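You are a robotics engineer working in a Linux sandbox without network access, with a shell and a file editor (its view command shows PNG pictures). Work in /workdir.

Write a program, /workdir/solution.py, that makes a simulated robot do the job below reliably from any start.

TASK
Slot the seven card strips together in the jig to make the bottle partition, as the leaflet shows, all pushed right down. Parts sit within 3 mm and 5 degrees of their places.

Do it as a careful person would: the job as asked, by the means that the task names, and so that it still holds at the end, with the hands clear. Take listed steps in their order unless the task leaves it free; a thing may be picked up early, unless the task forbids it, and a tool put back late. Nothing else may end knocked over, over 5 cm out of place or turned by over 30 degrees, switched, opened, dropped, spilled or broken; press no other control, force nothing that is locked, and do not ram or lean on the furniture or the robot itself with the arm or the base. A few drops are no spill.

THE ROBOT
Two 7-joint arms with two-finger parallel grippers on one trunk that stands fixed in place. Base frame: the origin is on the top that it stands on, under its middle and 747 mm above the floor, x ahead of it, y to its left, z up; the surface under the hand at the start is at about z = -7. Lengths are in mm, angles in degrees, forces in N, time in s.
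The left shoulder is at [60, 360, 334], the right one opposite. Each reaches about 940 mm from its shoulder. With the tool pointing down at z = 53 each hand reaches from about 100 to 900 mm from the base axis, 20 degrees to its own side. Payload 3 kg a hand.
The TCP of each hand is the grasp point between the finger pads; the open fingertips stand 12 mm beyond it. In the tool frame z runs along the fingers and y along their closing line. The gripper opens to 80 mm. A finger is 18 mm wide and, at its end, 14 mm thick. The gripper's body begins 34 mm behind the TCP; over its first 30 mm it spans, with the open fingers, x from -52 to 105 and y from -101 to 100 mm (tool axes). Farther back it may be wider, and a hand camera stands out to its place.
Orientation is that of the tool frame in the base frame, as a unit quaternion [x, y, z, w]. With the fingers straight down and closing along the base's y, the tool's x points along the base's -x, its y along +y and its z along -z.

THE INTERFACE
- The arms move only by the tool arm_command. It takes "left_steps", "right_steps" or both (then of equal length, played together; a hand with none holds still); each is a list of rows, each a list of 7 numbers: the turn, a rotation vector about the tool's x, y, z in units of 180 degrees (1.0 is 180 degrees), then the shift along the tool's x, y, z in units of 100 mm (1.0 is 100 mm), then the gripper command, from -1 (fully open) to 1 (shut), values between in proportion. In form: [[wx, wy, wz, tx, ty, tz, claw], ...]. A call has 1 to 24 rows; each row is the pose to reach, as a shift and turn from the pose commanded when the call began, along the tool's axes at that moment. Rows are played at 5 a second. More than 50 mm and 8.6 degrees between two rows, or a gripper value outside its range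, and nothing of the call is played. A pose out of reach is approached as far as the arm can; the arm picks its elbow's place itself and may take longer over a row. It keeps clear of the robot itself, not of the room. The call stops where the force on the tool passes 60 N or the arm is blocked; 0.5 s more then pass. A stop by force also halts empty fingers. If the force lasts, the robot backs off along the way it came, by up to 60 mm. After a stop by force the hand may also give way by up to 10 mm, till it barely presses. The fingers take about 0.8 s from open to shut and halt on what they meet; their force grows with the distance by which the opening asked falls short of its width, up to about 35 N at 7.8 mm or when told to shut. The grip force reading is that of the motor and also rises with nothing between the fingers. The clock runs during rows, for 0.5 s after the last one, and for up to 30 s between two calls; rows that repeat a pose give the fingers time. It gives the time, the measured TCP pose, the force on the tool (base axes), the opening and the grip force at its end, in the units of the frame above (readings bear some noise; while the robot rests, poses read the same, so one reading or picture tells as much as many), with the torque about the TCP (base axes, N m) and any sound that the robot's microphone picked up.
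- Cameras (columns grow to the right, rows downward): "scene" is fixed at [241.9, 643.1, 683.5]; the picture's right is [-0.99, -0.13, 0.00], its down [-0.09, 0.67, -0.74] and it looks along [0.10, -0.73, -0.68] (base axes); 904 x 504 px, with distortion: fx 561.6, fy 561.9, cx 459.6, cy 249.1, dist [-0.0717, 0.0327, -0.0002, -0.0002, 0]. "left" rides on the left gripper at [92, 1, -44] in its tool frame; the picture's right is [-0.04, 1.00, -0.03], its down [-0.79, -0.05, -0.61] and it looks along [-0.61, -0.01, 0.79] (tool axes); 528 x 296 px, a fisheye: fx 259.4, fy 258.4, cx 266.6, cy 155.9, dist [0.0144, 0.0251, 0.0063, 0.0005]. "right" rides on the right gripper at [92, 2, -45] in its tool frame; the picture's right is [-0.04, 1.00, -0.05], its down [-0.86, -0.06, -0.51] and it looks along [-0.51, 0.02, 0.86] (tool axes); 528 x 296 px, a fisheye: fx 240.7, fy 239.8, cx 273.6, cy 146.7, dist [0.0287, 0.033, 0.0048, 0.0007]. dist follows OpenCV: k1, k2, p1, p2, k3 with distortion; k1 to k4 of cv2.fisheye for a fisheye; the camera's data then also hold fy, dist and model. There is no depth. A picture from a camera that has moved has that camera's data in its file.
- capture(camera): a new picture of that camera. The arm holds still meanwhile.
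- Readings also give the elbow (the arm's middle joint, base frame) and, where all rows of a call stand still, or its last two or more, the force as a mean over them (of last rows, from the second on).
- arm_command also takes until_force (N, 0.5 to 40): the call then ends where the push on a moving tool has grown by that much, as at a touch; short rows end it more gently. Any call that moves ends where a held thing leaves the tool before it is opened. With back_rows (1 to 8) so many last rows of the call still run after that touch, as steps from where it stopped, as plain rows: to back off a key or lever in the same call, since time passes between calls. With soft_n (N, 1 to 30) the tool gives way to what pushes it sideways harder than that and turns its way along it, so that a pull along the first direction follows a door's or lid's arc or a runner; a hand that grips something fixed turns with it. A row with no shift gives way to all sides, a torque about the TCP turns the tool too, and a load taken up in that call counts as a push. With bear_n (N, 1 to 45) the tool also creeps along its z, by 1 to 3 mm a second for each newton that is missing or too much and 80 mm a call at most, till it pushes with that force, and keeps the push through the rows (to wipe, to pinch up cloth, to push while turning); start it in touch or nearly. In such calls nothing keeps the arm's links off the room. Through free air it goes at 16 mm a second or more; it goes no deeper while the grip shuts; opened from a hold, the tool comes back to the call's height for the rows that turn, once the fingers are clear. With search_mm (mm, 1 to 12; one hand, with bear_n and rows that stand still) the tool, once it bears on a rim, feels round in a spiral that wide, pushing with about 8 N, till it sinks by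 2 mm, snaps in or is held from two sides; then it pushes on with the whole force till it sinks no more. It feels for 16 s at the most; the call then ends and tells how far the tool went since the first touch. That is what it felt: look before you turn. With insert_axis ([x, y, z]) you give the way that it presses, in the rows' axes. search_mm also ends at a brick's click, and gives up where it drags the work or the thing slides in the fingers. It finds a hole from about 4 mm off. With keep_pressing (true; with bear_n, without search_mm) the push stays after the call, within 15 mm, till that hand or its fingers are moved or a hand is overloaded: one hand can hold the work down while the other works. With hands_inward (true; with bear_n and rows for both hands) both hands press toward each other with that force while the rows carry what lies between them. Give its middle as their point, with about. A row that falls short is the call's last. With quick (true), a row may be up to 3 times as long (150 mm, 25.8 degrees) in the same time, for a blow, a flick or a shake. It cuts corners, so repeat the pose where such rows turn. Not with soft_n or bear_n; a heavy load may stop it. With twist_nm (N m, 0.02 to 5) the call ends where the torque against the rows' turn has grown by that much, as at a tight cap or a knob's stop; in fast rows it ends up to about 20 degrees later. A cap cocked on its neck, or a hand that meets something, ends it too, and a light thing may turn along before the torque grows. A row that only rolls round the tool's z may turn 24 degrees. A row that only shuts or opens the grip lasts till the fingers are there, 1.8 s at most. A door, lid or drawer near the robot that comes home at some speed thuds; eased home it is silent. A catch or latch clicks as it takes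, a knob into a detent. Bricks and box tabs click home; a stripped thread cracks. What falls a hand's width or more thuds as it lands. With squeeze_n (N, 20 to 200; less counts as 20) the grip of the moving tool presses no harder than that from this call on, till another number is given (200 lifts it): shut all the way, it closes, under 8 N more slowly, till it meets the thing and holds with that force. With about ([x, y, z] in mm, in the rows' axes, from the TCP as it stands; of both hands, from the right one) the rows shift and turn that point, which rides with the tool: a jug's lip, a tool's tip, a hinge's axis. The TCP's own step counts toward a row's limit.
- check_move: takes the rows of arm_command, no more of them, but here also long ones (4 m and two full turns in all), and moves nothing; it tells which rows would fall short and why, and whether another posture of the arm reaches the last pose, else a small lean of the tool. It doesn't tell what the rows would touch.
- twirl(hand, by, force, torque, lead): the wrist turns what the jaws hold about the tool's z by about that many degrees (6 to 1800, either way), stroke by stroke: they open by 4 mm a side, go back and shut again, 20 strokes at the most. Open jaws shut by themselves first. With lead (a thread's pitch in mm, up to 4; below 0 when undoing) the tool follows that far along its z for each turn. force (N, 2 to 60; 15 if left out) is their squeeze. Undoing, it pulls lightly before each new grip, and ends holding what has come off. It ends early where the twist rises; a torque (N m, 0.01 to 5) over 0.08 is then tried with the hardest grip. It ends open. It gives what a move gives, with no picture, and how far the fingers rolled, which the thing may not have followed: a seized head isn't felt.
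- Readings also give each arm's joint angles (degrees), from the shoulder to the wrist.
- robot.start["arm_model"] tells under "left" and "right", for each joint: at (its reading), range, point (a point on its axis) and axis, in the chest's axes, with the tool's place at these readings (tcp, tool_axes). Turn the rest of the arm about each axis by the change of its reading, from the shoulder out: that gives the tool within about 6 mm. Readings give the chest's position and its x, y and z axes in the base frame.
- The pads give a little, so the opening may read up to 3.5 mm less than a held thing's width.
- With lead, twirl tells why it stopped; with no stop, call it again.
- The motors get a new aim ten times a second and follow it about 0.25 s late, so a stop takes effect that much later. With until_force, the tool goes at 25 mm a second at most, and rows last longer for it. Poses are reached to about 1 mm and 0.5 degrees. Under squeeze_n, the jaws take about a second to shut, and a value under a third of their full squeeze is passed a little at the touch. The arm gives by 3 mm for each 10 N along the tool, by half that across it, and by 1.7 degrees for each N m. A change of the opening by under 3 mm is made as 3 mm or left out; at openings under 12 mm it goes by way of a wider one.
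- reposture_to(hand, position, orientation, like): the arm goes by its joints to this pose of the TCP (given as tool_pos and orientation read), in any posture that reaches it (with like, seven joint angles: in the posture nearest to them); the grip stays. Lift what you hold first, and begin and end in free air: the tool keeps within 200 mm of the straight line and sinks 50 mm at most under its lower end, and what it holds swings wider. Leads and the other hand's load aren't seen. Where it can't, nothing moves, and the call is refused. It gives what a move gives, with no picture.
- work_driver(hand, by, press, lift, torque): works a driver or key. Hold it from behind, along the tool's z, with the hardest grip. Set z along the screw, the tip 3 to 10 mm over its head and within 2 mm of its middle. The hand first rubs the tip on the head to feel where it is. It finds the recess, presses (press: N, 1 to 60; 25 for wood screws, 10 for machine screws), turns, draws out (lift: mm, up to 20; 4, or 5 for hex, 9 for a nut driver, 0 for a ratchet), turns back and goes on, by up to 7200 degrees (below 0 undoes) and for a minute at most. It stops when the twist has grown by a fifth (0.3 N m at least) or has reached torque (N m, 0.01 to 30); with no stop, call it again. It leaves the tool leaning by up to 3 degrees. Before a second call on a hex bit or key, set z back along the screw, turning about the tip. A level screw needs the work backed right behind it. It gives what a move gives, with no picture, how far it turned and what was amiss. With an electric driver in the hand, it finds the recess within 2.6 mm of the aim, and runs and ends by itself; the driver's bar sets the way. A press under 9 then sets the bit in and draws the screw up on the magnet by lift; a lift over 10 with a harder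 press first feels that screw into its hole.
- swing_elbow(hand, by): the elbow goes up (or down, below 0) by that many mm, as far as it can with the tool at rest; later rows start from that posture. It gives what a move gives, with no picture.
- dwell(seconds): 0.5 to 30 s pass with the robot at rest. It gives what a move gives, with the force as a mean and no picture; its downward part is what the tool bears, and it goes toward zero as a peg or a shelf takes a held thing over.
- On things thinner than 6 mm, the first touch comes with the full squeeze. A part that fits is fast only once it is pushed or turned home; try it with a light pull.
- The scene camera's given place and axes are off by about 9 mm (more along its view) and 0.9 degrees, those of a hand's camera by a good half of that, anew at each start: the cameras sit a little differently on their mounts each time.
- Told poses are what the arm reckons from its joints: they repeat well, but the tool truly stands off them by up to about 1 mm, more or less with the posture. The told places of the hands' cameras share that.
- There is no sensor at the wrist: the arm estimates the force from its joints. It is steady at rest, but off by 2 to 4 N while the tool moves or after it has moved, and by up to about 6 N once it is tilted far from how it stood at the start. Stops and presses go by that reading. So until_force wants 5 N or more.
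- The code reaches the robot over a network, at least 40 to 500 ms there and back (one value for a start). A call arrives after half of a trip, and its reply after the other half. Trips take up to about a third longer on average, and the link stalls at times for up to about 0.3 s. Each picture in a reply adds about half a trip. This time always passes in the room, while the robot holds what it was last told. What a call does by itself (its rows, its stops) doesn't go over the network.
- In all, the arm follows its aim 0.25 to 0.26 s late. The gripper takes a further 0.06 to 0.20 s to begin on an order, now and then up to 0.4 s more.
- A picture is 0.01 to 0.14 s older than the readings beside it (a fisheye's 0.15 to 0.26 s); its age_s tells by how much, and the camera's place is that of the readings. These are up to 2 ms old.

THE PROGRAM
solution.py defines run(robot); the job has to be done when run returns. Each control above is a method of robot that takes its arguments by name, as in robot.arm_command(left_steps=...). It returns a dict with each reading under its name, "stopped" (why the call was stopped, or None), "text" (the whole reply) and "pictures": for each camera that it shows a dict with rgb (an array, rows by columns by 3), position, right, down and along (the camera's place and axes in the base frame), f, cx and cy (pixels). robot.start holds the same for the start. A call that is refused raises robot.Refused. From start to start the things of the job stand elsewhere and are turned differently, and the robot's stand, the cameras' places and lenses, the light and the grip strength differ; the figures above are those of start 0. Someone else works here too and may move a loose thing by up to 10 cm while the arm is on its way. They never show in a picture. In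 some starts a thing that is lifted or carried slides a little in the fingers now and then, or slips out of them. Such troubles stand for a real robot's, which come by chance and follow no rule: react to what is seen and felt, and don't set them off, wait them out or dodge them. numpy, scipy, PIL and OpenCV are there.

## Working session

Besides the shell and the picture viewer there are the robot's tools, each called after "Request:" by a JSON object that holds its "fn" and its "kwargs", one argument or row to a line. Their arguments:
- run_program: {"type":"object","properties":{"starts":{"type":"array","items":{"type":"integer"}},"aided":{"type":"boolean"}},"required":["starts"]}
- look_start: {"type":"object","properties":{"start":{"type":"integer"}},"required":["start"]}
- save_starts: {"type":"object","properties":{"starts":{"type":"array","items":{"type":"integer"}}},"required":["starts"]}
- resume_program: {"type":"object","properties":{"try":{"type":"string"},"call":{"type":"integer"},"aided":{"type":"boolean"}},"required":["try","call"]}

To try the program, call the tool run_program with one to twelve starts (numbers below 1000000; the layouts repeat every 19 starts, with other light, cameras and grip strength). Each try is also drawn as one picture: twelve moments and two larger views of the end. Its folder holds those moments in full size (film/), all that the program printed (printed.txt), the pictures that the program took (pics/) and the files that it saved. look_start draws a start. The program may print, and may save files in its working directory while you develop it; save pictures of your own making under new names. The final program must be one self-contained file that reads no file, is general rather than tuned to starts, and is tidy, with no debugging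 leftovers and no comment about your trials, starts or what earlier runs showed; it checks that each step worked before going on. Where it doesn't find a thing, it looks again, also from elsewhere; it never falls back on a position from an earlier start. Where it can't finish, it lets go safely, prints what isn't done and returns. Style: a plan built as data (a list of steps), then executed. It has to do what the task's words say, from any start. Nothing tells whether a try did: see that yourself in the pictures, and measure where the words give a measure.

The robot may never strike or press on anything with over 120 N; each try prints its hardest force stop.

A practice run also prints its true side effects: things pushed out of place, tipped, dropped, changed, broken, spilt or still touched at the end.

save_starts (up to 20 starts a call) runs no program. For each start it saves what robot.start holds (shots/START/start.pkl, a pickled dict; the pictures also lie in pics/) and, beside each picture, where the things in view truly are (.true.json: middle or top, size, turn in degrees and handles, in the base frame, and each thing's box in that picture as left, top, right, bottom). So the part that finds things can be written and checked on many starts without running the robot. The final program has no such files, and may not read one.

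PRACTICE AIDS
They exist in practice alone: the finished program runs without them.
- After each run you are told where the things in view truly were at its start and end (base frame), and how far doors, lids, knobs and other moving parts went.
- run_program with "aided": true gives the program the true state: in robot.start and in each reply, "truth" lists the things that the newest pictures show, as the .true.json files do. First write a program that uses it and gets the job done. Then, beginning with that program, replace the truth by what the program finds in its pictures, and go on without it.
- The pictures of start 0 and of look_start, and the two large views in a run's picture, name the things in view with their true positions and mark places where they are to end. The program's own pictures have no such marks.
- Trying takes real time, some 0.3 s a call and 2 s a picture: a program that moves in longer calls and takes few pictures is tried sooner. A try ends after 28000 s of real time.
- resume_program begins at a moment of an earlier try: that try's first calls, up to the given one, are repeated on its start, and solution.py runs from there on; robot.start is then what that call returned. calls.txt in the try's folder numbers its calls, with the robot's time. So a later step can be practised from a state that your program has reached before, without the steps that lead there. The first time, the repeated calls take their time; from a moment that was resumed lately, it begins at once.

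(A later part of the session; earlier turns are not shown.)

```bash
cd /workdir && wc -l src/* && cat src/00_head.py src/10_arm.py src/20_view.py
```

```text
   89 src/00_head.py
  203 src/10_arm.py
  126 src/20_view.py
  152 src/30_parts.py
   87 src/40_jig.py
   58 src/50_strips.py
  110 src/55_fallen.py
  183 src/60_hand.py
  120 src/70_load.py
  290 src/75_rescue.py
  292 src/80_job.py
 1710 total
"""Slot seven card strips together in a jig to make a bottle partition."""
import itertools
from contextlib import suppress
from dataclasses import dataclass, replace
from functools import cached_property
from typing import Callable

import cv2
import numpy as np
from scipy.ndimage import gaussian_filter1d, grey_erosion
from scipy.spatial.transform import Rotation

UP = np.array([0.0, 0.0, 1.0])


class Trouble(Exception):
    """A step did not work out."""


class OutOfReach(Trouble):
    """An arm fell short of a pose."""


def turn(axes, degrees):
    return Rotation.from_euler(axes, degrees, degrees=True).as_matrix()


def spin(vector):
    return Rotation.from_rotvec(vector, degrees=True).as_matrix()


def spin_of(matrix):
    return Rotation.from_matrix(matrix).as_rotvec(degrees=True)


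def wrap(degrees):
    return (degrees + 180.0) % 360.0 - 180.0


def norm(vectors):
    return np.linalg.norm(vectors, axis=-1)


def around(reach, step):
    """Even steps to both sides of zero."""
    return step * np.arange(-(reach // step), reach // step + 1)


def grid(*ranges):
    """Every combination of the given values, one to a row."""
    return np.stack(np.meshgrid(*ranges, indexing="ij"), -1).reshape(-1, len(ranges)).astype(float)


@dataclass(frozen=True, eq=False)
class Frame:
    """Where a thing is: its origin, its axes as columns, and its size against nominal."""
    at: np.ndarray
    axes: np.ndarray
    scale: float = 1.0

    @classmethod
    def level(cls, at, yaw=0.0, scale=1.0):
        return cls(np.array(at, float), turn("z", yaw), scale)

    @property
    def yaw(self):
        return np.degrees(np.arctan2(self.axes[1, 0], self.axes[0, 0]))

    @property
    def inverse(self):
        return Frame(-self.at @ self.axes / self.scale, self.axes.T, 1.0 / self.scale)

    def point(self, own):
        return self.at + self.scale * np.asarray(own, float) @ self.axes.T

    def __matmul__(self, inner):
        return Frame(self.point(inner.at), self.axes @ inner.axes, self.scale * inner.scale)

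    def nudged(self, change, pivot=(0.0, 0.0, 0.0)):
        """Shifted by three numbers and turned by three more, in its own axes and about its own point."""
        axes = spin(change[3:])
        return self @ Frame(np.add(change[:3], pivot) - axes @ pivot, axes)

    def change_to(self, other):
        step = self.inverse @ other
        return np.concatenate([step.at, spin_of(step.axes)])


ORIGIN = Frame.level([0, 0, 0])

# ---------------------------------------------------------------- the arms

FINGERS_DOWN = np.diag([-1.0, 1.0, -1.0])
FINGERTIP = 12.0                 # beyond the TCP
GIVE = 0.3                       # mm along the tool for each newton
WRIST_BACK, WRIST_ASIDE = 207.0, 88.0
EASY_SPAN = (245.0, 670.0)       # shoulder to wrist, well within the elbow's range
FULL_SPAN = (195.0, 705.0)
ROLL_MIDDLE, ROLL_PLAY = -45.0, 140.0    # the last joint's range, less a margin
LONGEST_ROW = 46.0
CRUISE_Z = 350.0                 # above all that stands on the table


@dataclass(frozen=True)
class Pose:
    """A tool pose. The heading runs from the hand's camera to its fingers; pitch lifts the camera."""
    at: np.ndarray
    heading: float
    pitch: float = 0.0
    bank: float = 0.0

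    @classmethod
    def of(cls, at, axes):
        heading, pitch, bank = Rotation.from_matrix(axes @ FINGERS_DOWN).as_euler("ZYX", degrees=True)
        return cls(np.array(at, float), heading, pitch, bank)

    @property
    def axes(self):
        return turn("ZYX", [self.heading, self.pitch, self.bank]) @ FINGERS_DOWN

    @property
    def frame(self):
        return Frame(self.at, self.axes)

    def shifted(self, by):
        return replace(self, at=self.at + by)

    def raised(self, by):
        return self.shifted(by * UP)

    def backed(self, by):
        return self.shifted(-by * self.axes[:, 2])

    def at_height(self, z):
        return self.raised(z - self.at[2])

    def is_near(self, other):
        return norm(self.at - other.at) < 2.5 and norm(spin_of(self.axes @ other.axes.T)) < 1.5


class Arm:
    """One arm: its readings, its reach and its moves."""

    def __init__(self, robot, side):
        self.robot, self.side = robot, side
        self.sign = 1.0 if side == "left" else -1.0
        start = robot.start
        self.shoulder = np.add(start["chest position"], start["arm_model"][side]["point"][0])
        self.read(start)
        self.aim = self.pose
        self.opening = self.gap
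        self.missed = []

    def read(self, reply):
        def own(name):
            return reply[f"{self.side}_{name}"]
        self.pose = Pose.of(own("tool_pos"), Rotation.from_quat(own("orientation")).as_matrix())
        self.force = np.array(own("wrist_force"), float)
        self.gap = own("finger_gap")
        self.joints = own("joint angles")
        self.elbow = np.array(own("elbow"), float)

    @property
    def holds(self):
        return self.opening == 0.0 and self.gap > 0.25

    def wrist_offset(self, pose):
        return pose.at - WRIST_BACK * pose.axes[:, 2] - self.shoulder

    def span(self, pose):
        """Distance from shoulder to wrist with the elbow up."""
        offset, axis = self.wrist_offset(pose), pose.axes[:, 2]
        along = offset @ axis
        return np.hypot(along, norm(offset - along * axis) - WRIST_ASIDE)

    def bearing(self, pose):
        offset = self.wrist_offset(pose)
        return np.degrees(np.arctan2(offset[1], offset[0]))

    def roll(self, pose):
        """How far the last joint stands from the middle of its range."""
        return wrap(self.sign * (pose.heading - self.bearing(pose)) - ROLL_MIDDLE)

    def strain(self, pose):
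        """0 for an easy pose, 1 at the edge of the reach; more beyond it, and near poses that the arm has missed."""
        span = self.span(pose)
        misses = sum(norm((pose.at - other.at)[:2]) < 100.0 and abs(wrap(pose.heading - other.heading)) < 40.0
                     for other in self.missed)
        return 0.3 * misses + max(0.0, (EASY_SPAN[0] - span) / (EASY_SPAN[0] - FULL_SPAN[0]),
                                  (span - EASY_SPAN[1]) / (FULL_SPAN[1] - EASY_SPAN[1]),
                                  (abs(self.roll(pose)) - ROLL_PLAY) / 15.0 + 1.0)

    def within(self, pose, low=EASY_SPAN[0], high=EASY_SPAN[1]):
        """The pose, moved toward or away from the shoulder till the span is within the limits."""
        for _ in range(6):
            span = self.span(pose)
            pose = pose.shifted(turn("z", self.bearing(pose))[:, 0] * (np.clip(span, low, high) - span))
        return pose

    def play(self, poses, **options):
        """Go through the poses, as far as the arm keeps up. Returns why it was stopped, or None."""
        for first in range(0, len(poses), 20):
            part, origin, axes = poses[first:first + 20], self.aim, self.aim.axes
            rows = [[*map(float, spin_of(axes.T @ pose.axes) / 180.0),
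                     *map(float, axes.T @ (pose.at - origin.at) / 100.0),
                     float(np.clip(1.0 - self.opening / 40.0, -1.0, 1.0))] for pose in part]
            reply = self.robot.arm_command(**{f"{self.side}_steps": rows}, **options)
            self.read(reply)
            self.aim = part[-1]
            if reply["stopped"]:
                way = self.aim.at - origin.at
                got = np.clip((self.pose.at - origin.at) @ way / max(way @ way, 1e-6), 0.0, 1.0)
                self.aim = replace(self.pose, at=origin.at + got * way)
            self.follow_readings(bool(reply["stopped"]))
            if reply["stopped"] or not self.aim.is_near(part[-1]):
                return reply["stopped"]
        return None

    def follow_readings(self, stopped):
        """Keep the reckoned aim near the readings, unless a load holds the arm off its aim."""
        if norm(self.force) > 4.0 and not stopped:
            return
        miss = self.pose.at - self.aim.at
        twist = spin_of(self.pose.axes @ self.aim.axes.T)
        share = 1.0 if norm(miss) > 3.0 or norm(twist) > 1.5 else 0.25
        self.aim = Pose.of(self.aim.at + share * miss, spin(share * twist) @ self.aim.axes)

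    def path(self, goal, step):
        """Poses along a line to the goal, turning the way the wrist can and skirting the shoulder."""
        origin = self.aim
        swing = self.sign * (self.roll(goal) - self.roll(origin)) + wrap(self.bearing(goal) - self.bearing(origin))
        angles = np.array([swing, goal.pitch - origin.pitch, goal.bank - origin.bank])
        count = int(max(norm(goal.at - origin.at) / step, norm(angles) / 7.0)) + 1
        nearest = min(EASY_SPAN[0], self.span(origin) - 3.0, self.span(goal) - 3.0)
        begin = np.array([origin.heading, origin.pitch, origin.bank])
        poses = [Pose(origin.at + (goal.at - origin.at) * k, *(begin + angles * k))
                 for k in np.arange(1, count + 1) / count]
        if norm((goal.at - origin.at)[:2]) < 30.0:
            return poses
        poses = [self.cleared(self.within(pose, nearest, np.inf)) for pose in poses[:-1]] + poses[-1:]
        return [replace(pose, at=at) for before, pose in zip([origin, *poses], poses)
                for at in np.linspace(before.at, pose.at, int(norm(pose.at - before.at) / LONGEST_ROW) + 2)[1:]]

    def cleared(self, pose):
        return pose

    def go(self, goal, step=30.0):
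        """Move through free air, and make sure of the arrival."""
        for _ in range(3):
            stopped = self.play(self.path(goal, step) + [goal])
            if stopped:
                raise Trouble(f"the {self.side} arm was stopped: {stopped.split('): ')[-1]}")
            if self.pose.is_near(goal):
                return
        self.missed.append(goal)
        raise OutOfReach(f"the {self.side} arm does not reach {goal.at.round()}")

    def feel(self, goal, force, step=4.0):
        """Move slowly toward the goal. True if the force ended the move."""
        return bool(self.play(self.path(goal, step), until_force=force))

    def set_jaws(self, opening):
        self.opening = opening
        self.play([self.aim] * 3)

    def mend_posture(self):
        """Bring the elbow back up if it has wandered to the side, and undo a twist of the upper arm."""
        across = turn("z", self.bearing(self.pose))[:, 1]
        if abs((self.elbow - self.shoulder) @ across) > 90.0:
            self.read(self.robot.swing_elbow(hand=self.side, by=200.0))
        if abs(self.joints[2]) > 90.0 and not self.holds:
            here = self.aim
            self.rise()
            swing, lean, twist, *others = self.joints
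            self.read(self.robot.reposture_to(
                hand=self.side, position=self.pose.at.tolist(), like=[swing + twist, -lean, 0.0, *others],
                orientation=Rotation.from_matrix(self.pose.axes).as_quat().tolist()))
            self.aim = self.pose
            self.go(here, 40.0)

    def rise(self):
        if self.aim.at[2] < CRUISE_Z - 10.0:
            self.go(self.within(self.aim.at_height(CRUISE_Z)), 45.0)

    def cruise(self, goal):
        """Go up high, and on to a pose up there."""
        if norm(self.aim.at - goal.at) > 10.0:
            self.rise()
            self.go(goal, 40.0)

    def park(self):
        self.cruise(Pose(self.shoulder + turn("z", 40.0 * self.sign)[:, 0] * 360.0, 0.0).at_height(CRUISE_Z))


# ---------------------------------------------------------------- shapes, in mm at nominal size

@dataclass(frozen=True, eq=False)
class Shape:
    """A body as its edges (n, 2, 3) and as convex blocks, each a set of planes (k, 4)."""
    edges: np.ndarray
    blocks: tuple

    def __add__(self, other):
        return Shape(np.concatenate([self.edges, other.edges]), self.blocks + other.blocks)

    def placed(self, frame):
        def move(planes):
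            normals = planes[:, :3] @ frame.axes.T
            return np.column_stack([normals, frame.scale * planes[:, 3] + normals @ frame.at])
        return Shape(frame.point(self.edges), tuple(map(move, self.blocks)))

    def distance(self, points):
        """About how far the points lie outside the body."""
        return np.min([(planes[:, :3] @ points.T - planes[:, 3:]).max(0) for planes in self.blocks], axis=0)

    def hides(self, eye, points, margin=-0.05):
        """Which points lie behind the body (grown by the margin) as seen from the eye."""
        hidden = np.zeros(len(points), bool)
        for planes in self.blocks:
            room = planes[:, 3] + margin - planes[:, :3] @ eye
            rate = (points - eye) @ planes[:, :3].T
            share = room / np.where(np.abs(rate) < 1e-9, 1e-9, rate)
            enter = np.where(rate <= -1e-9, share, 0.0).max(1)
            leave = np.where(rate > -1e-9, share, 1.0).min(1)
            hidden |= np.maximum(enter, 0.0) < np.minimum(leave, 1.0)
        return hidden


NOTHING = Shape(np.zeros((0, 2, 3)), ())


def prism(outline, axis, low, high):
    """An outline in the two other axes, drawn out along one axis. It hides what its hull hides."""
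    outline = np.array(outline, float)
    low, high = sorted((low, high))
    first, second = np.insert(outline, axis, low, 1), np.insert(outline, axis, high, 1)
    edges = np.concatenate([np.stack(pair, 1) for pair in (
        (first, np.roll(first, -1, 0)), (second, np.roll(second, -1, 0)), (first, second))])
    hull = outline[cv2.convexHull(outline.astype(np.float32), returnPoints=False)[:, 0]]
    sides = np.roll(hull, -1, 0) - hull
    normals = np.column_stack([sides[:, 1], -sides[:, 0]]) / norm(sides)[:, None]
    normals *= np.sign(np.sum(normals * (hull - hull.mean(0)), 1))[:, None]
    walls = np.column_stack([np.insert(normals, axis, 0.0, 1), np.sum(normals * hull, 1)])
    caps = [[*np.eye(3)[axis], high], [*-np.eye(3)[axis], -low]]
    return Shape(edges, (np.vstack([walls, caps]),))


def box(xs, ys, zs):
    return prism([(xs[0], ys[0]), (xs[1], ys[0]), (xs[1], ys[1]), (xs[0], ys[1])], 2, *zs)


def dots(edges, counts):
    """So many points on each edge, and the edges' directions there."""
    edge = np.repeat(np.arange(len(counts)), counts)
    share = (np.arange(len(edge)) - (np.cumsum(counts) - counts)[edge] + 0.5) / counts[edge]
    ways = edges[edge, 1] - edges[edge, 0]
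    return edges[edge, 0] + share[:, None] * ways, ways / norm(ways)[:, None]


PITCH, HEIGHT, CARD = 38.0, 56.0, 2.0
LENGTH = {"long": 174.0, "short": 136.0}
SLOTS = {"long": (-57.0, -19.0, 19.0, 57.0), "short": (-38.0, 0.0, 38.0)}
PLATE = np.array([79.6, 109.8])          # half the jig's width and length
TABLE_Z, RACK_Z = -12.0, -3.5            # the table and the racks' floors, against the jig's floor
RACK_SLOTS = {"left": (-34.0, 0.0, 34.0), "right": (-51.0, -17.0, 17.0, 51.0)}


def comb(slots, end, foot, top, axis, low, high):
    """A row of teeth, with a chamfered slot for a strip between each two."""
    def flank(at, side):
        if abs(at) == end:
            return [(at, foot), (at, top)]
        return [(at + 1.4 * side, foot), (at + 1.4 * side, top - 4.0), (at + 3.8 * side, top)]
    marks = (-end, *slots, end)
    return sum((prism(flank(first, 1) + flank(second, -1)[::-1], axis, low, high)
                for first, second in zip(marks, marks[1:])), NOTHING)


def jig_shape():
    """The jig: a plate with a wall and a comb at each end. The long strips run along its y."""
    shape = box((-PLATE[0], PLATE[0]), (-PLATE[1], PLATE[1]), (TABLE_Z, 0.0))
    wall = np.array([(87.5, 0), (101, 0), (101, 24.3), (89.9, 24.3), (87.5, 20.2)])
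    for end in (1, -1):
        shape += prism(wall * [end, 1], 0, -57.9, 57.9)
        shape += comb((-PITCH, 0.0, PITCH), 57.9, 0.0, 20.2, 1, 73.0 * end, 87.5 * end)
    return shape


def rack_shape(slots, comb_x):
    """A rack: a plate with two combs. Its strips run along its x."""
    end = slots[-1] + 19.0
    return sum((comb(slots, end, RACK_Z, RACK_Z + 14.0, 0, x - 9.0, x + 9.0) for x in (comb_x, -comb_x)),
               box((-50.0, 50.0), (-end, end), (TABLE_Z, RACK_Z)))


def strip_shape(kind, thickness=CARD):
    """An upright strip about its middle: x along it, y through it."""
    half, top = LENGTH[kind] / 2, HEIGHT / 2
    notch = [(-4.6, top), (-1.3, top - 5), (-1.3, 0), (1.3, 0), (1.3, top - 5), (4.6, top)]
    outline = [(-half, top), *[(slot + x, z) for slot in SLOTS[kind] for x, z in notch],
               (half, top), (half, -top), (-half, -top)]
    return prism(np.array(outline) * [1, 1 if kind == "long" else -1], 1, -thickness / 2, thickness / 2)


def leaflet_depth(points):
    """How far points of the jig's frame lie within the room that is left for the leaflet, which leans behind it."""
    return points[..., 0] - 100.0 - 0.5 * (points[..., 2] - TABLE_Z)


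def finger_shape(gap):
    """Both fingers in the tool's frame, a little oversize."""
    side = np.array([(-0.5, 13), (16, 13), (29, -20), (29, -60), (-0.5, -60)]) + [gap / 2, 0]
    return prism(side, 0, -10, 10) + prism(side * [-1, 1], 0, -10, 10)


JIG = jig_shape()
RACKS = {"left": rack_shape(RACK_SLOTS["left"], 38.0), "right": rack_shape(RACK_SLOTS["right"], 19.0)}
STRIPS = {kind: strip_shape(kind) for kind in LENGTH}
```

```bash
cd /workdir && cat src/30_parts.py src/60_hand.py
```

```text
# ---------------------------------------------------------------- pictures and edges

def told_camera(picture):
    return Frame(np.array(picture["position"], float),
                 np.column_stack([picture[key] for key in ("right", "down", "along")]))


class View:
    """A picture with its camera's frame, and the fingers that stand in its way."""

    def __init__(self, picture, camera, fingers=NOTHING):
        self.picture, self.camera, self.fingers = picture, camera, fingers

    @cached_property
    def image(self):
        """The picture with its dark parts lifted."""
        return 16.0 * np.sqrt(self.picture["rgb"].astype(np.float32) + 16.0)

    @cached_property
    def grain(self):
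        """At each pixel, how clearly an edge runs there and which way, as a vector at twice its angle."""
        smooth = cv2.GaussianBlur(self.image, None, 0.7)
        du, dv = (cv2.Scharr(smooth, -1, *order) / 32.0 for order in ((1, 0), (0, 1)))
        moments = np.dstack([(du * du - dv * dv).sum(-1), 2 * (du * dv).sum(-1), (du * du + dv * dv).sum(-1)])
        moments = cv2.GaussianBlur(moments, None, 0.7)
        busy = cv2.dilate(moments[..., 2], np.ones((5, 5)))
        return moments[..., :2] / (0.75 * moments[..., 2] + 0.25 * busy + 6.0)[..., None]

    def project(self, points):
        x, y, z = np.moveaxis(((points - self.camera.at) @ self.camera.axes).astype(points.dtype), -1, 0)
        lens, k = self.picture, self.picture["dist"]
        radius = np.sqrt(x * x + y * y) + 1e-6
        angle = np.arctan2(radius, z)
        if lens["model"] == "fisheye":
            square = np.minimum(angle, 1.4) ** 2
            out = angle * (1 + square * (k[0] + square * (k[1] + square * (k[2] + square * k[3]))))
        else:
            slope = np.tan(np.minimum(angle, 1.4))
            square = np.minimum(slope, 1.2) ** 2
            out = slope * (1 + square * (k[0] + square * (k[1] + square * k[4])))
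        return np.stack([lens["cx"] + lens["f"] * out * x / radius, lens["cy"] + lens["fy"] * out * y / radius], -1)

    def shows(self, pixels, margin=3.0):
        height, width = self.image.shape[:2]
        u, v = pixels[..., 0], pixels[..., 1]
        inside = (u > margin) & (u < width - 1 - margin) & (v > margin) & (v < height - 1 - margin)
        return inside & (np.hypot(u - self.picture["cx"], v - self.picture["cy"]) < self.picture["f"])

    def trace(self, points, ways):
        """Where edge points lie in the picture, and the edges' normals there."""
        pixels = self.project(points)
        du, dv = np.moveaxis(self.project(points + 0.5 * ways) - pixels, -1, 0)
        size = np.sqrt(du * du + dv * dv) + 1e-6
        return pixels, np.stack([-dv / size, du / size], -1)

    def clearness(self, points, ways):
        """How well the picture bears out edges through these points: 1 at best, about 0 by chance."""
        pixels, normals = self.trace(points, ways)
        (u, v), (first, second) = np.moveaxis(normals, -1, 0), np.moveaxis(look_up(self.grain, pixels), -1, 0)
        return (first * (u * u - v * v) + second * 2 * u * v) * self.shows(pixels)

    def sample(self, shape, frame, others=NOTHING, spacing=4.0):
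        """Points some pixels apart, in the shape's own frame, on all of its edges that the view shows."""
        ends = self.project(frame.point(shape.edges))
        points, ways = dots(shape.edges, np.minimum(norm(ends[:, 1] - ends[:, 0]) / spacing + 0.3, 120).astype(int))
        there = frame.point(points)
        seen = self.shows(self.project(there))
        seen &= ~shape.placed(frame).hides(self.camera.at, there)
        seen &= ~(others + self.fingers).hides(self.camera.at, there, 0.5)
        return points[seen], ways[seen]

    def colour_steps(self, pixels, normals, reach):
        """The colour step near each expected edge point: where it is, and how sure."""
        offsets = around(reach + 2.5, 0.5)
        along = np.stack([normals[:, 1], -normals[:, 0]], -1)
        across = pixels[:, None] + offsets[:, None] * normals[:, None]
        colours = np.mean([look_up(self.image, across + k * along[:, None]) for k in (-1.3, 0.0, 1.3)], axis=0)
        offset, height = peak(2.0 * norm(gaussian_filter1d(colours, 1.2, axis=1, order=1)), offsets, reach)
        return pixels + offset[:, None] * normals, np.clip((height - 2.0) / 6.0, 0.0, 1.0)


def look_up(image, pixels):
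    flat = pixels.reshape(-1, 2).astype(np.float32)
    rows = np.resize(flat, (len(flat) // 512 + 1, 512, 2))
    found = cv2.remap(image, rows, None, cv2.INTER_LINEAR, borderMode=cv2.BORDER_REPLICATE)
    return found.reshape(-1, image.shape[2])[:len(flat)].reshape(*pixels.shape[:-1], image.shape[2])


def peak(strength, offsets, reach):
    """The best peak of each row of edge strengths, nearer ones preferred: its offset and height."""
    before, middle, after = strength[:, :-2], strength[:, 1:-1], strength[:, 2:]
    inner = offsets[1:-1]
    worth = np.sqrt(middle) * np.exp(-0.5 * (inner / (0.7 * reach)) ** 2)
    worth *= (middle >= before) & (middle > after) & (np.abs(inner) <= reach)
    best = np.arange(len(strength)), worth.argmax(1)
    bend = np.minimum(before[best] - 2 * middle[best] + after[best], -1e-9)
    fine = np.clip(0.5 * (before[best] - after[best]) / bend, -0.5, 0.5)
    return inner[best[1]] + fine * (offsets[1] - offsets[0]), middle[best] * (worth[best] > 0)


def settle(misses, weights, values, spread, tolerance, rounds):
    """Robust least squares for values that are expected near zero. Returns them with their covariance."""
    for _ in range(rounds):
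        now = misses(values)
        slopes = np.column_stack([(misses(values + 1e-3 * step) - now) / 1e-3 for step in np.diag(spread)])
        trust = weights / (1.0 + (now / tolerance) ** 2) ** 2
        doubt = np.linalg.inv(slopes.T @ (slopes * trust[:, None]) + np.eye(len(values)))
        values = values - spread * (doubt @ (slopes.T @ (trust * now) + values / spread))
    return values, doubt * np.outer(spread, spread)


@dataclass(frozen=True, eq=False)
class Fit:
    frame: Frame
    doubt: np.ndarray        # covariance of the frame's six numbers
    support: float           # the share of the edges in view that the pictures show there


def fit_shape(views, shape, guess, spread, reaches, others=NOTHING, pivot=(0.0, 0.0, 0.0)):
    """Move the shape from the guess till its edges lie on those of the pictures."""
    def misses(values):
        frame = guess.nudged(values, pivot)
        return np.concatenate([np.sum((view.project(frame.point(points)) - found) * normals, 1)
                               for view, points, normals, found, _ in matches])

    def match(view, frame, reach):
        points, ways = view.sample(shape, frame, others)
        pixels, normals = view.trace(frame.point(points), ways @ frame.axes.T)
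        return view, points, normals, *view.colour_steps(pixels, normals, reach)

    change = np.zeros(6)
    for reach in reaches:
        matches = [match(view, guess.nudged(change, pivot), reach) for view in views]
        weights = np.concatenate([sure for *_, sure in matches])
        change, doubt = settle(misses, weights, change, np.array(spread, float), reach / 2, 2)
    support = np.sum(weights * (np.abs(misses(change)) < 0.8)) / max(len(weights), 30)
    return Fit(guess.nudged(change, pivot), doubt, support)


def rate(view, points, ways, guess, changes, pivot=(0.0, 0.0, 0.0)):
    """The mean clearness of the edge points for each change to the guess."""
    worth = np.zeros(len(changes))
    turns, which = np.unique(changes[:, 3:], axis=0, return_inverse=True)
    for number, vector in enumerate(turns):
        frame = guess.nudged([0.0, 0.0, 0.0, *vector], pivot)
        rows = np.flatnonzero(which.ravel() == number)
        for part in np.array_split(rows, len(rows) // 1000 + 1):
            there = frame.point(points) + (changes[part, :3] @ guess.axes.T)[:, None]
            worth[part] = view.clearness(np.float32(there), np.float32(ways @ frame.axes.T)).sum(1)
    return worth / max(len(points), 1)


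# ---------------------------------------------------------------- an arm with its camera, at the jig

# Corners of the hand and the wrist, in the tool's frame.
HAND_HULL = np.vstack([grid((-10, 10), (-55, 55), 12), grid((-32, 32), (-101, 101), -36), grid(-52, (-30, 30), -34),
                       grid(115, (-22, 22), (-32, -70)), grid((-50, 50), (-50, 50), (-110, -210))])
HAND_UNDERSIDE = np.vstack([grid(around(33, 6.5), around(102, 6.8), -34), grid((-52, -45, -38), around(30, 6), -34),
                            grid(np.arange(38, 116, 7), around(22, 7), -32)])
ARM_ROOM, TRUNK_ROOM = 105.0, 50.0      # to keep from the axes of the arms' bases and of the trunk
TRAVEL_Z, CARRY_Z = 105.0, 145.0        # the empty hand clears all strips, and so does a strip in the hand
FLUSH = 1.3                             # a strip that feels no higher than this is right down
PRESSING = [(18.0, 0.0), (26.0, 1.5), (32.0, 2.5), (36.0, 2.5)]      # force and sway, while a strip gets no further
JAWS = 14.0                             # an opening that fits between neighbouring strips

# Views that show a camera the jig: heading, slant of the line of sight, distance, and step to the side.
JIG_VIEWS = [(0, 8, 260, 0), (-45, 30, 215, 0), (-90, 0, 220, 0), (-135, 20, 215, 0), (-90, 38, 200, 0),
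             (0, 12, 210, 130), (0, 38, 200, 0), (0, 12, 210, -130), (45, 15, 215, 0)]
SWAY = np.array([(1, 1), (0, 0), (-1, -1), (0, 0), (-1, 1), (0, 0), (1, -1), (0, 0)])


class Hand(Arm):
    """An arm that looks and moves in the jig's frame."""

    def __init__(self, robot, side):
        super().__init__(robot, side)
        self.camera = self.pose.frame.inverse @ told_camera(robot.start["pictures"][side])
        self.slant = np.degrees(np.arctan2(-self.camera.axes[0, 2], self.camera.axes[2, 2]))
        self.eye = self.partner = None

    @property
    def jig(self):
        return self.eye.jig

    @property
    def tool(self):
        """The tool's frame in the jig's."""
        return self.jig.inverse @ self.pose.frame

    def evasions(self, pose):
        """The shifts that would keep the hand off the leaflet, the arms' bases and the trunk."""
        hull = pose.frame.point(HAND_HULL)
        low = ((hull - self.jig.at) @ self.jig.axes)[hull[:, 2] < CRUISE_Z - 35.0]
        yield -np.max(leaflet_depth(low), initial=0.0) * self.jig.axes[:, 0]
        for axis, room in ((self.shoulder, ARM_ROOM), (self.partner.shoulder, ARM_ROOM), (ORIGIN.at, TRUNK_ROOM)):
            away = min((hull - axis) * [1.0, 1.0, 0.0], key=norm)
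            yield away * max(room / norm(away) - 1.0, 0.0)

    def overhang(self, pose):
        return sum(map(norm, self.evasions(pose)))

    def cleared(self, pose):
        return pose.shifted(sum(self.evasions(pose))) if self.eye else pose

    def fits(self, pose, gap, obstacles):
        """Whether the arm reaches the pose, and the hand has room there with this opening."""
        x, share, z = grid((-9, -3, 3, 9), np.linspace(0, 1, 4), np.linspace(FINGERTIP, -30, 7)).T
        finger = np.column_stack([x, gap / 2 + share * np.interp(z, (-20, 0), (27, 14)), z])
        tool = self.jig.inverse @ pose.frame
        return self.strain(pose) < 0.9 and self.overhang(pose) < 5.0 and all(
            obstacles.distance(tool.point(points)).min() > room
            for points, room in ((np.vstack([finger, finger * [1, -1, 1]]), 1.0), (HAND_UNDERSIDE, 3.0)))

    def visit(self, goal):
        """Go to a pose over the work, with the other arm out of the way."""
        self.partner.park()
        floor = self.jig.at[2] + TRAVEL_Z + 2.0 * max(abs(self.aim.bank) - 20.0, abs(goal.bank) - 20.0, 0.0)
        if self.aim.at[2] < floor - 5.0:
            self.go(self.aim.at_height(floor), 20.0)
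        if self.aim.at[2] > CRUISE_Z - 10.0:
            self.go(self.within(goal.at_height(CRUISE_Z)), 40.0)
        self.go(goal.at_height(max(goal.at[2], floor)))
        self.mend_posture()

    def awkwardness(self, pose):
        """How hard it is to work at the pose."""
        across = max(-self.sign * pose.at[1] - 150.0, 0.0)
        crowding = max(260.0 - norm((pose.at - self.partner.shoulder)[:2]), 0.0)
        return 10.0 * self.strain(pose) + self.overhang(pose) + across / 25.0 + crowding / 5.0

    def effort(self, pose):
        """How hard it is to get to the pose and to work there."""
        return (self.awkwardness(pose) + norm(pose.at - self.aim.at) / 200.0
                + abs(self.roll(pose) - self.roll(self.aim)) / 180.0)

    def tips_at(self, point, heading, pitch):
        """The pose that has the fingertips' lowest edge at a point of the jig's frame."""
        pose = Pose(self.jig.point(point), self.jig.yaw + heading, pitch)
        return pose.shifted(-pose.axes @ [-8.0 * np.sign(pitch), 0.0, FINGERTIP])

    def sway(self, goal, reach):
        """Sink or rise to the goal while swaying across and along the jig."""
        rise = self.aim.at[2] - goal.at[2]
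        self.play([goal.shifted(self.jig.axes[:, :2] @ (reach * side)).raised(rise * (1.0 - row / len(SWAY)))
                   for row, side in enumerate(SWAY, 1)])

    def press(self, flush):
        """Push down to the pose with shut fingers, as hard as it takes. Returns the heights before and after."""
        self.opening = 0.0
        if norm((self.aim.at - flush.at)[:2]) > 2.2 * PITCH or self.aim.at[2] > flush.at[2] + 90.0:
            self.visit(flush.raised(50.0))
        self.go(flush.at_height(self.aim.at[2]))
        self.feel(flush.raised(-4.0), 8.0, 2.0)
        first = height = self.pose.at[2] - flush.at[2]
        stalls = 0
        while stalls < len(PRESSING) and height > FLUSH:
            force, sway = PRESSING[stalls]
            sink = GIVE * np.clip(force - self.force[2], 0.0, force)
            self.sway(flush.at_height(self.aim.at[2] - sink), np.array([0.0, sway]))
            before, height = height, min(height, self.pose.at[2] - flush.at[2])
            stalls += before - height < 1.0
        self.go(flush.raised(2.0 * max(first, 0.0) + 12.0), 10.0)
        return first, height

    def touch(self, near, force):
        """Lower the fingers onto what lies about at the pose, and bear on it. Returns the pose of the touch."""
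        self.visit(near)
        if not self.feel(near.raised(10.0), 8.0):
            self.feel(near.raised(-15.0), 6.0, 1.5)
        self.play([self.aim] * 3, bear_n=force)
        self.aim = near.at_height(self.pose.at[2] - GIVE * self.force[2])
        return near.at_height(self.pose.at[2])

    def set_down(self, goal):
        """Stand the held strip down by feel, and let go of it."""
        if norm((self.aim.at - goal.at)[:2]) > 15.0 or abs(wrap(self.aim.heading - goal.heading)) > 10.0:
            height = self.jig.at[2] + CARRY_Z
            self.go(self.aim.at_height(max(self.aim.at[2], height)), 15.0)
            self.visit(goal.at_height(height))
        self.feel(goal.raised(20.0), 8.0)
        self.feel(goal.raised(-20.0), 8.0, 2.0)
        self.set_jaws(JAWS)

    def let_go(self):
        """Put down whatever the hand still holds, right where it is."""
        if self.holds:
            self.set_down(self.aim.at_height(self.jig.at[2] + TABLE_Z + 3.0 * FINGERTIP))

    def picture(self):
        self.play([self.aim])
        return self.robot.capture(camera=self.side)["pictures"][self.side]

    def view(self):
        return self.eye.view(self.picture(), self.pose.frame, self.gap)

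    def gaze(self, target, heading, slant, distance, aside):
        """The pose that shows the camera a point of the jig's frame. The right hand mirrors the left one's."""
        pose = Pose(self.jig.point(target), self.jig.yaw + self.sign * heading, self.slant - slant)
        offset = turn("ZY", [pose.heading, -slant]) @ [0.0, self.sign * aside, distance]
        return self.cleared(self.within(pose.shifted(offset - pose.axes @ self.camera.at)))

    def look(self, *sight):
        """A view from there, or None if the arm can't get there."""
        pose = self.gaze(*sight)
        if self.strain(pose) < 0.8 and self.overhang(pose) < 5.0:
            with suppress(OutOfReach):
                self.visit(pose)
                return self.view()
        return None

    def looks(self, target, sights):
        return [view for view in (self.look(target, *sight) for sight in sights) if view]

    def survey(self, x, y):
        """Look down on a spot of the bench from high up. Returns the jig's frame if the picture shows it."""
        self.partner.park()
        self.cruise(self.within(Pose(np.array([x, y, CRUISE_Z]), 0.0, self.slant - 10.0)))
        picture = self.picture()
        for eye in map(Eye, wooden_plates(picture)):
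            if eye.learn(eye.view(picture, self.pose.frame, self.gap)):
                return eye.jig
        return None

    def study_jig(self, rough):
        """Look at the jig from all round, to learn the camera's mount and the jig's place. False if that fails."""
        self.eye = Eye(rough)
        if self.span(Pose(rough.at, 0.0)) > FULL_SPAN[1]:
            return False
        for sight in JIG_VIEWS:
            view = self.look(ORIGIN.at, *sight)
            if view and not self.eye.learn(view) and not self.eye.sightings:
                break
        return len(self.eye.sightings) >= 5
```

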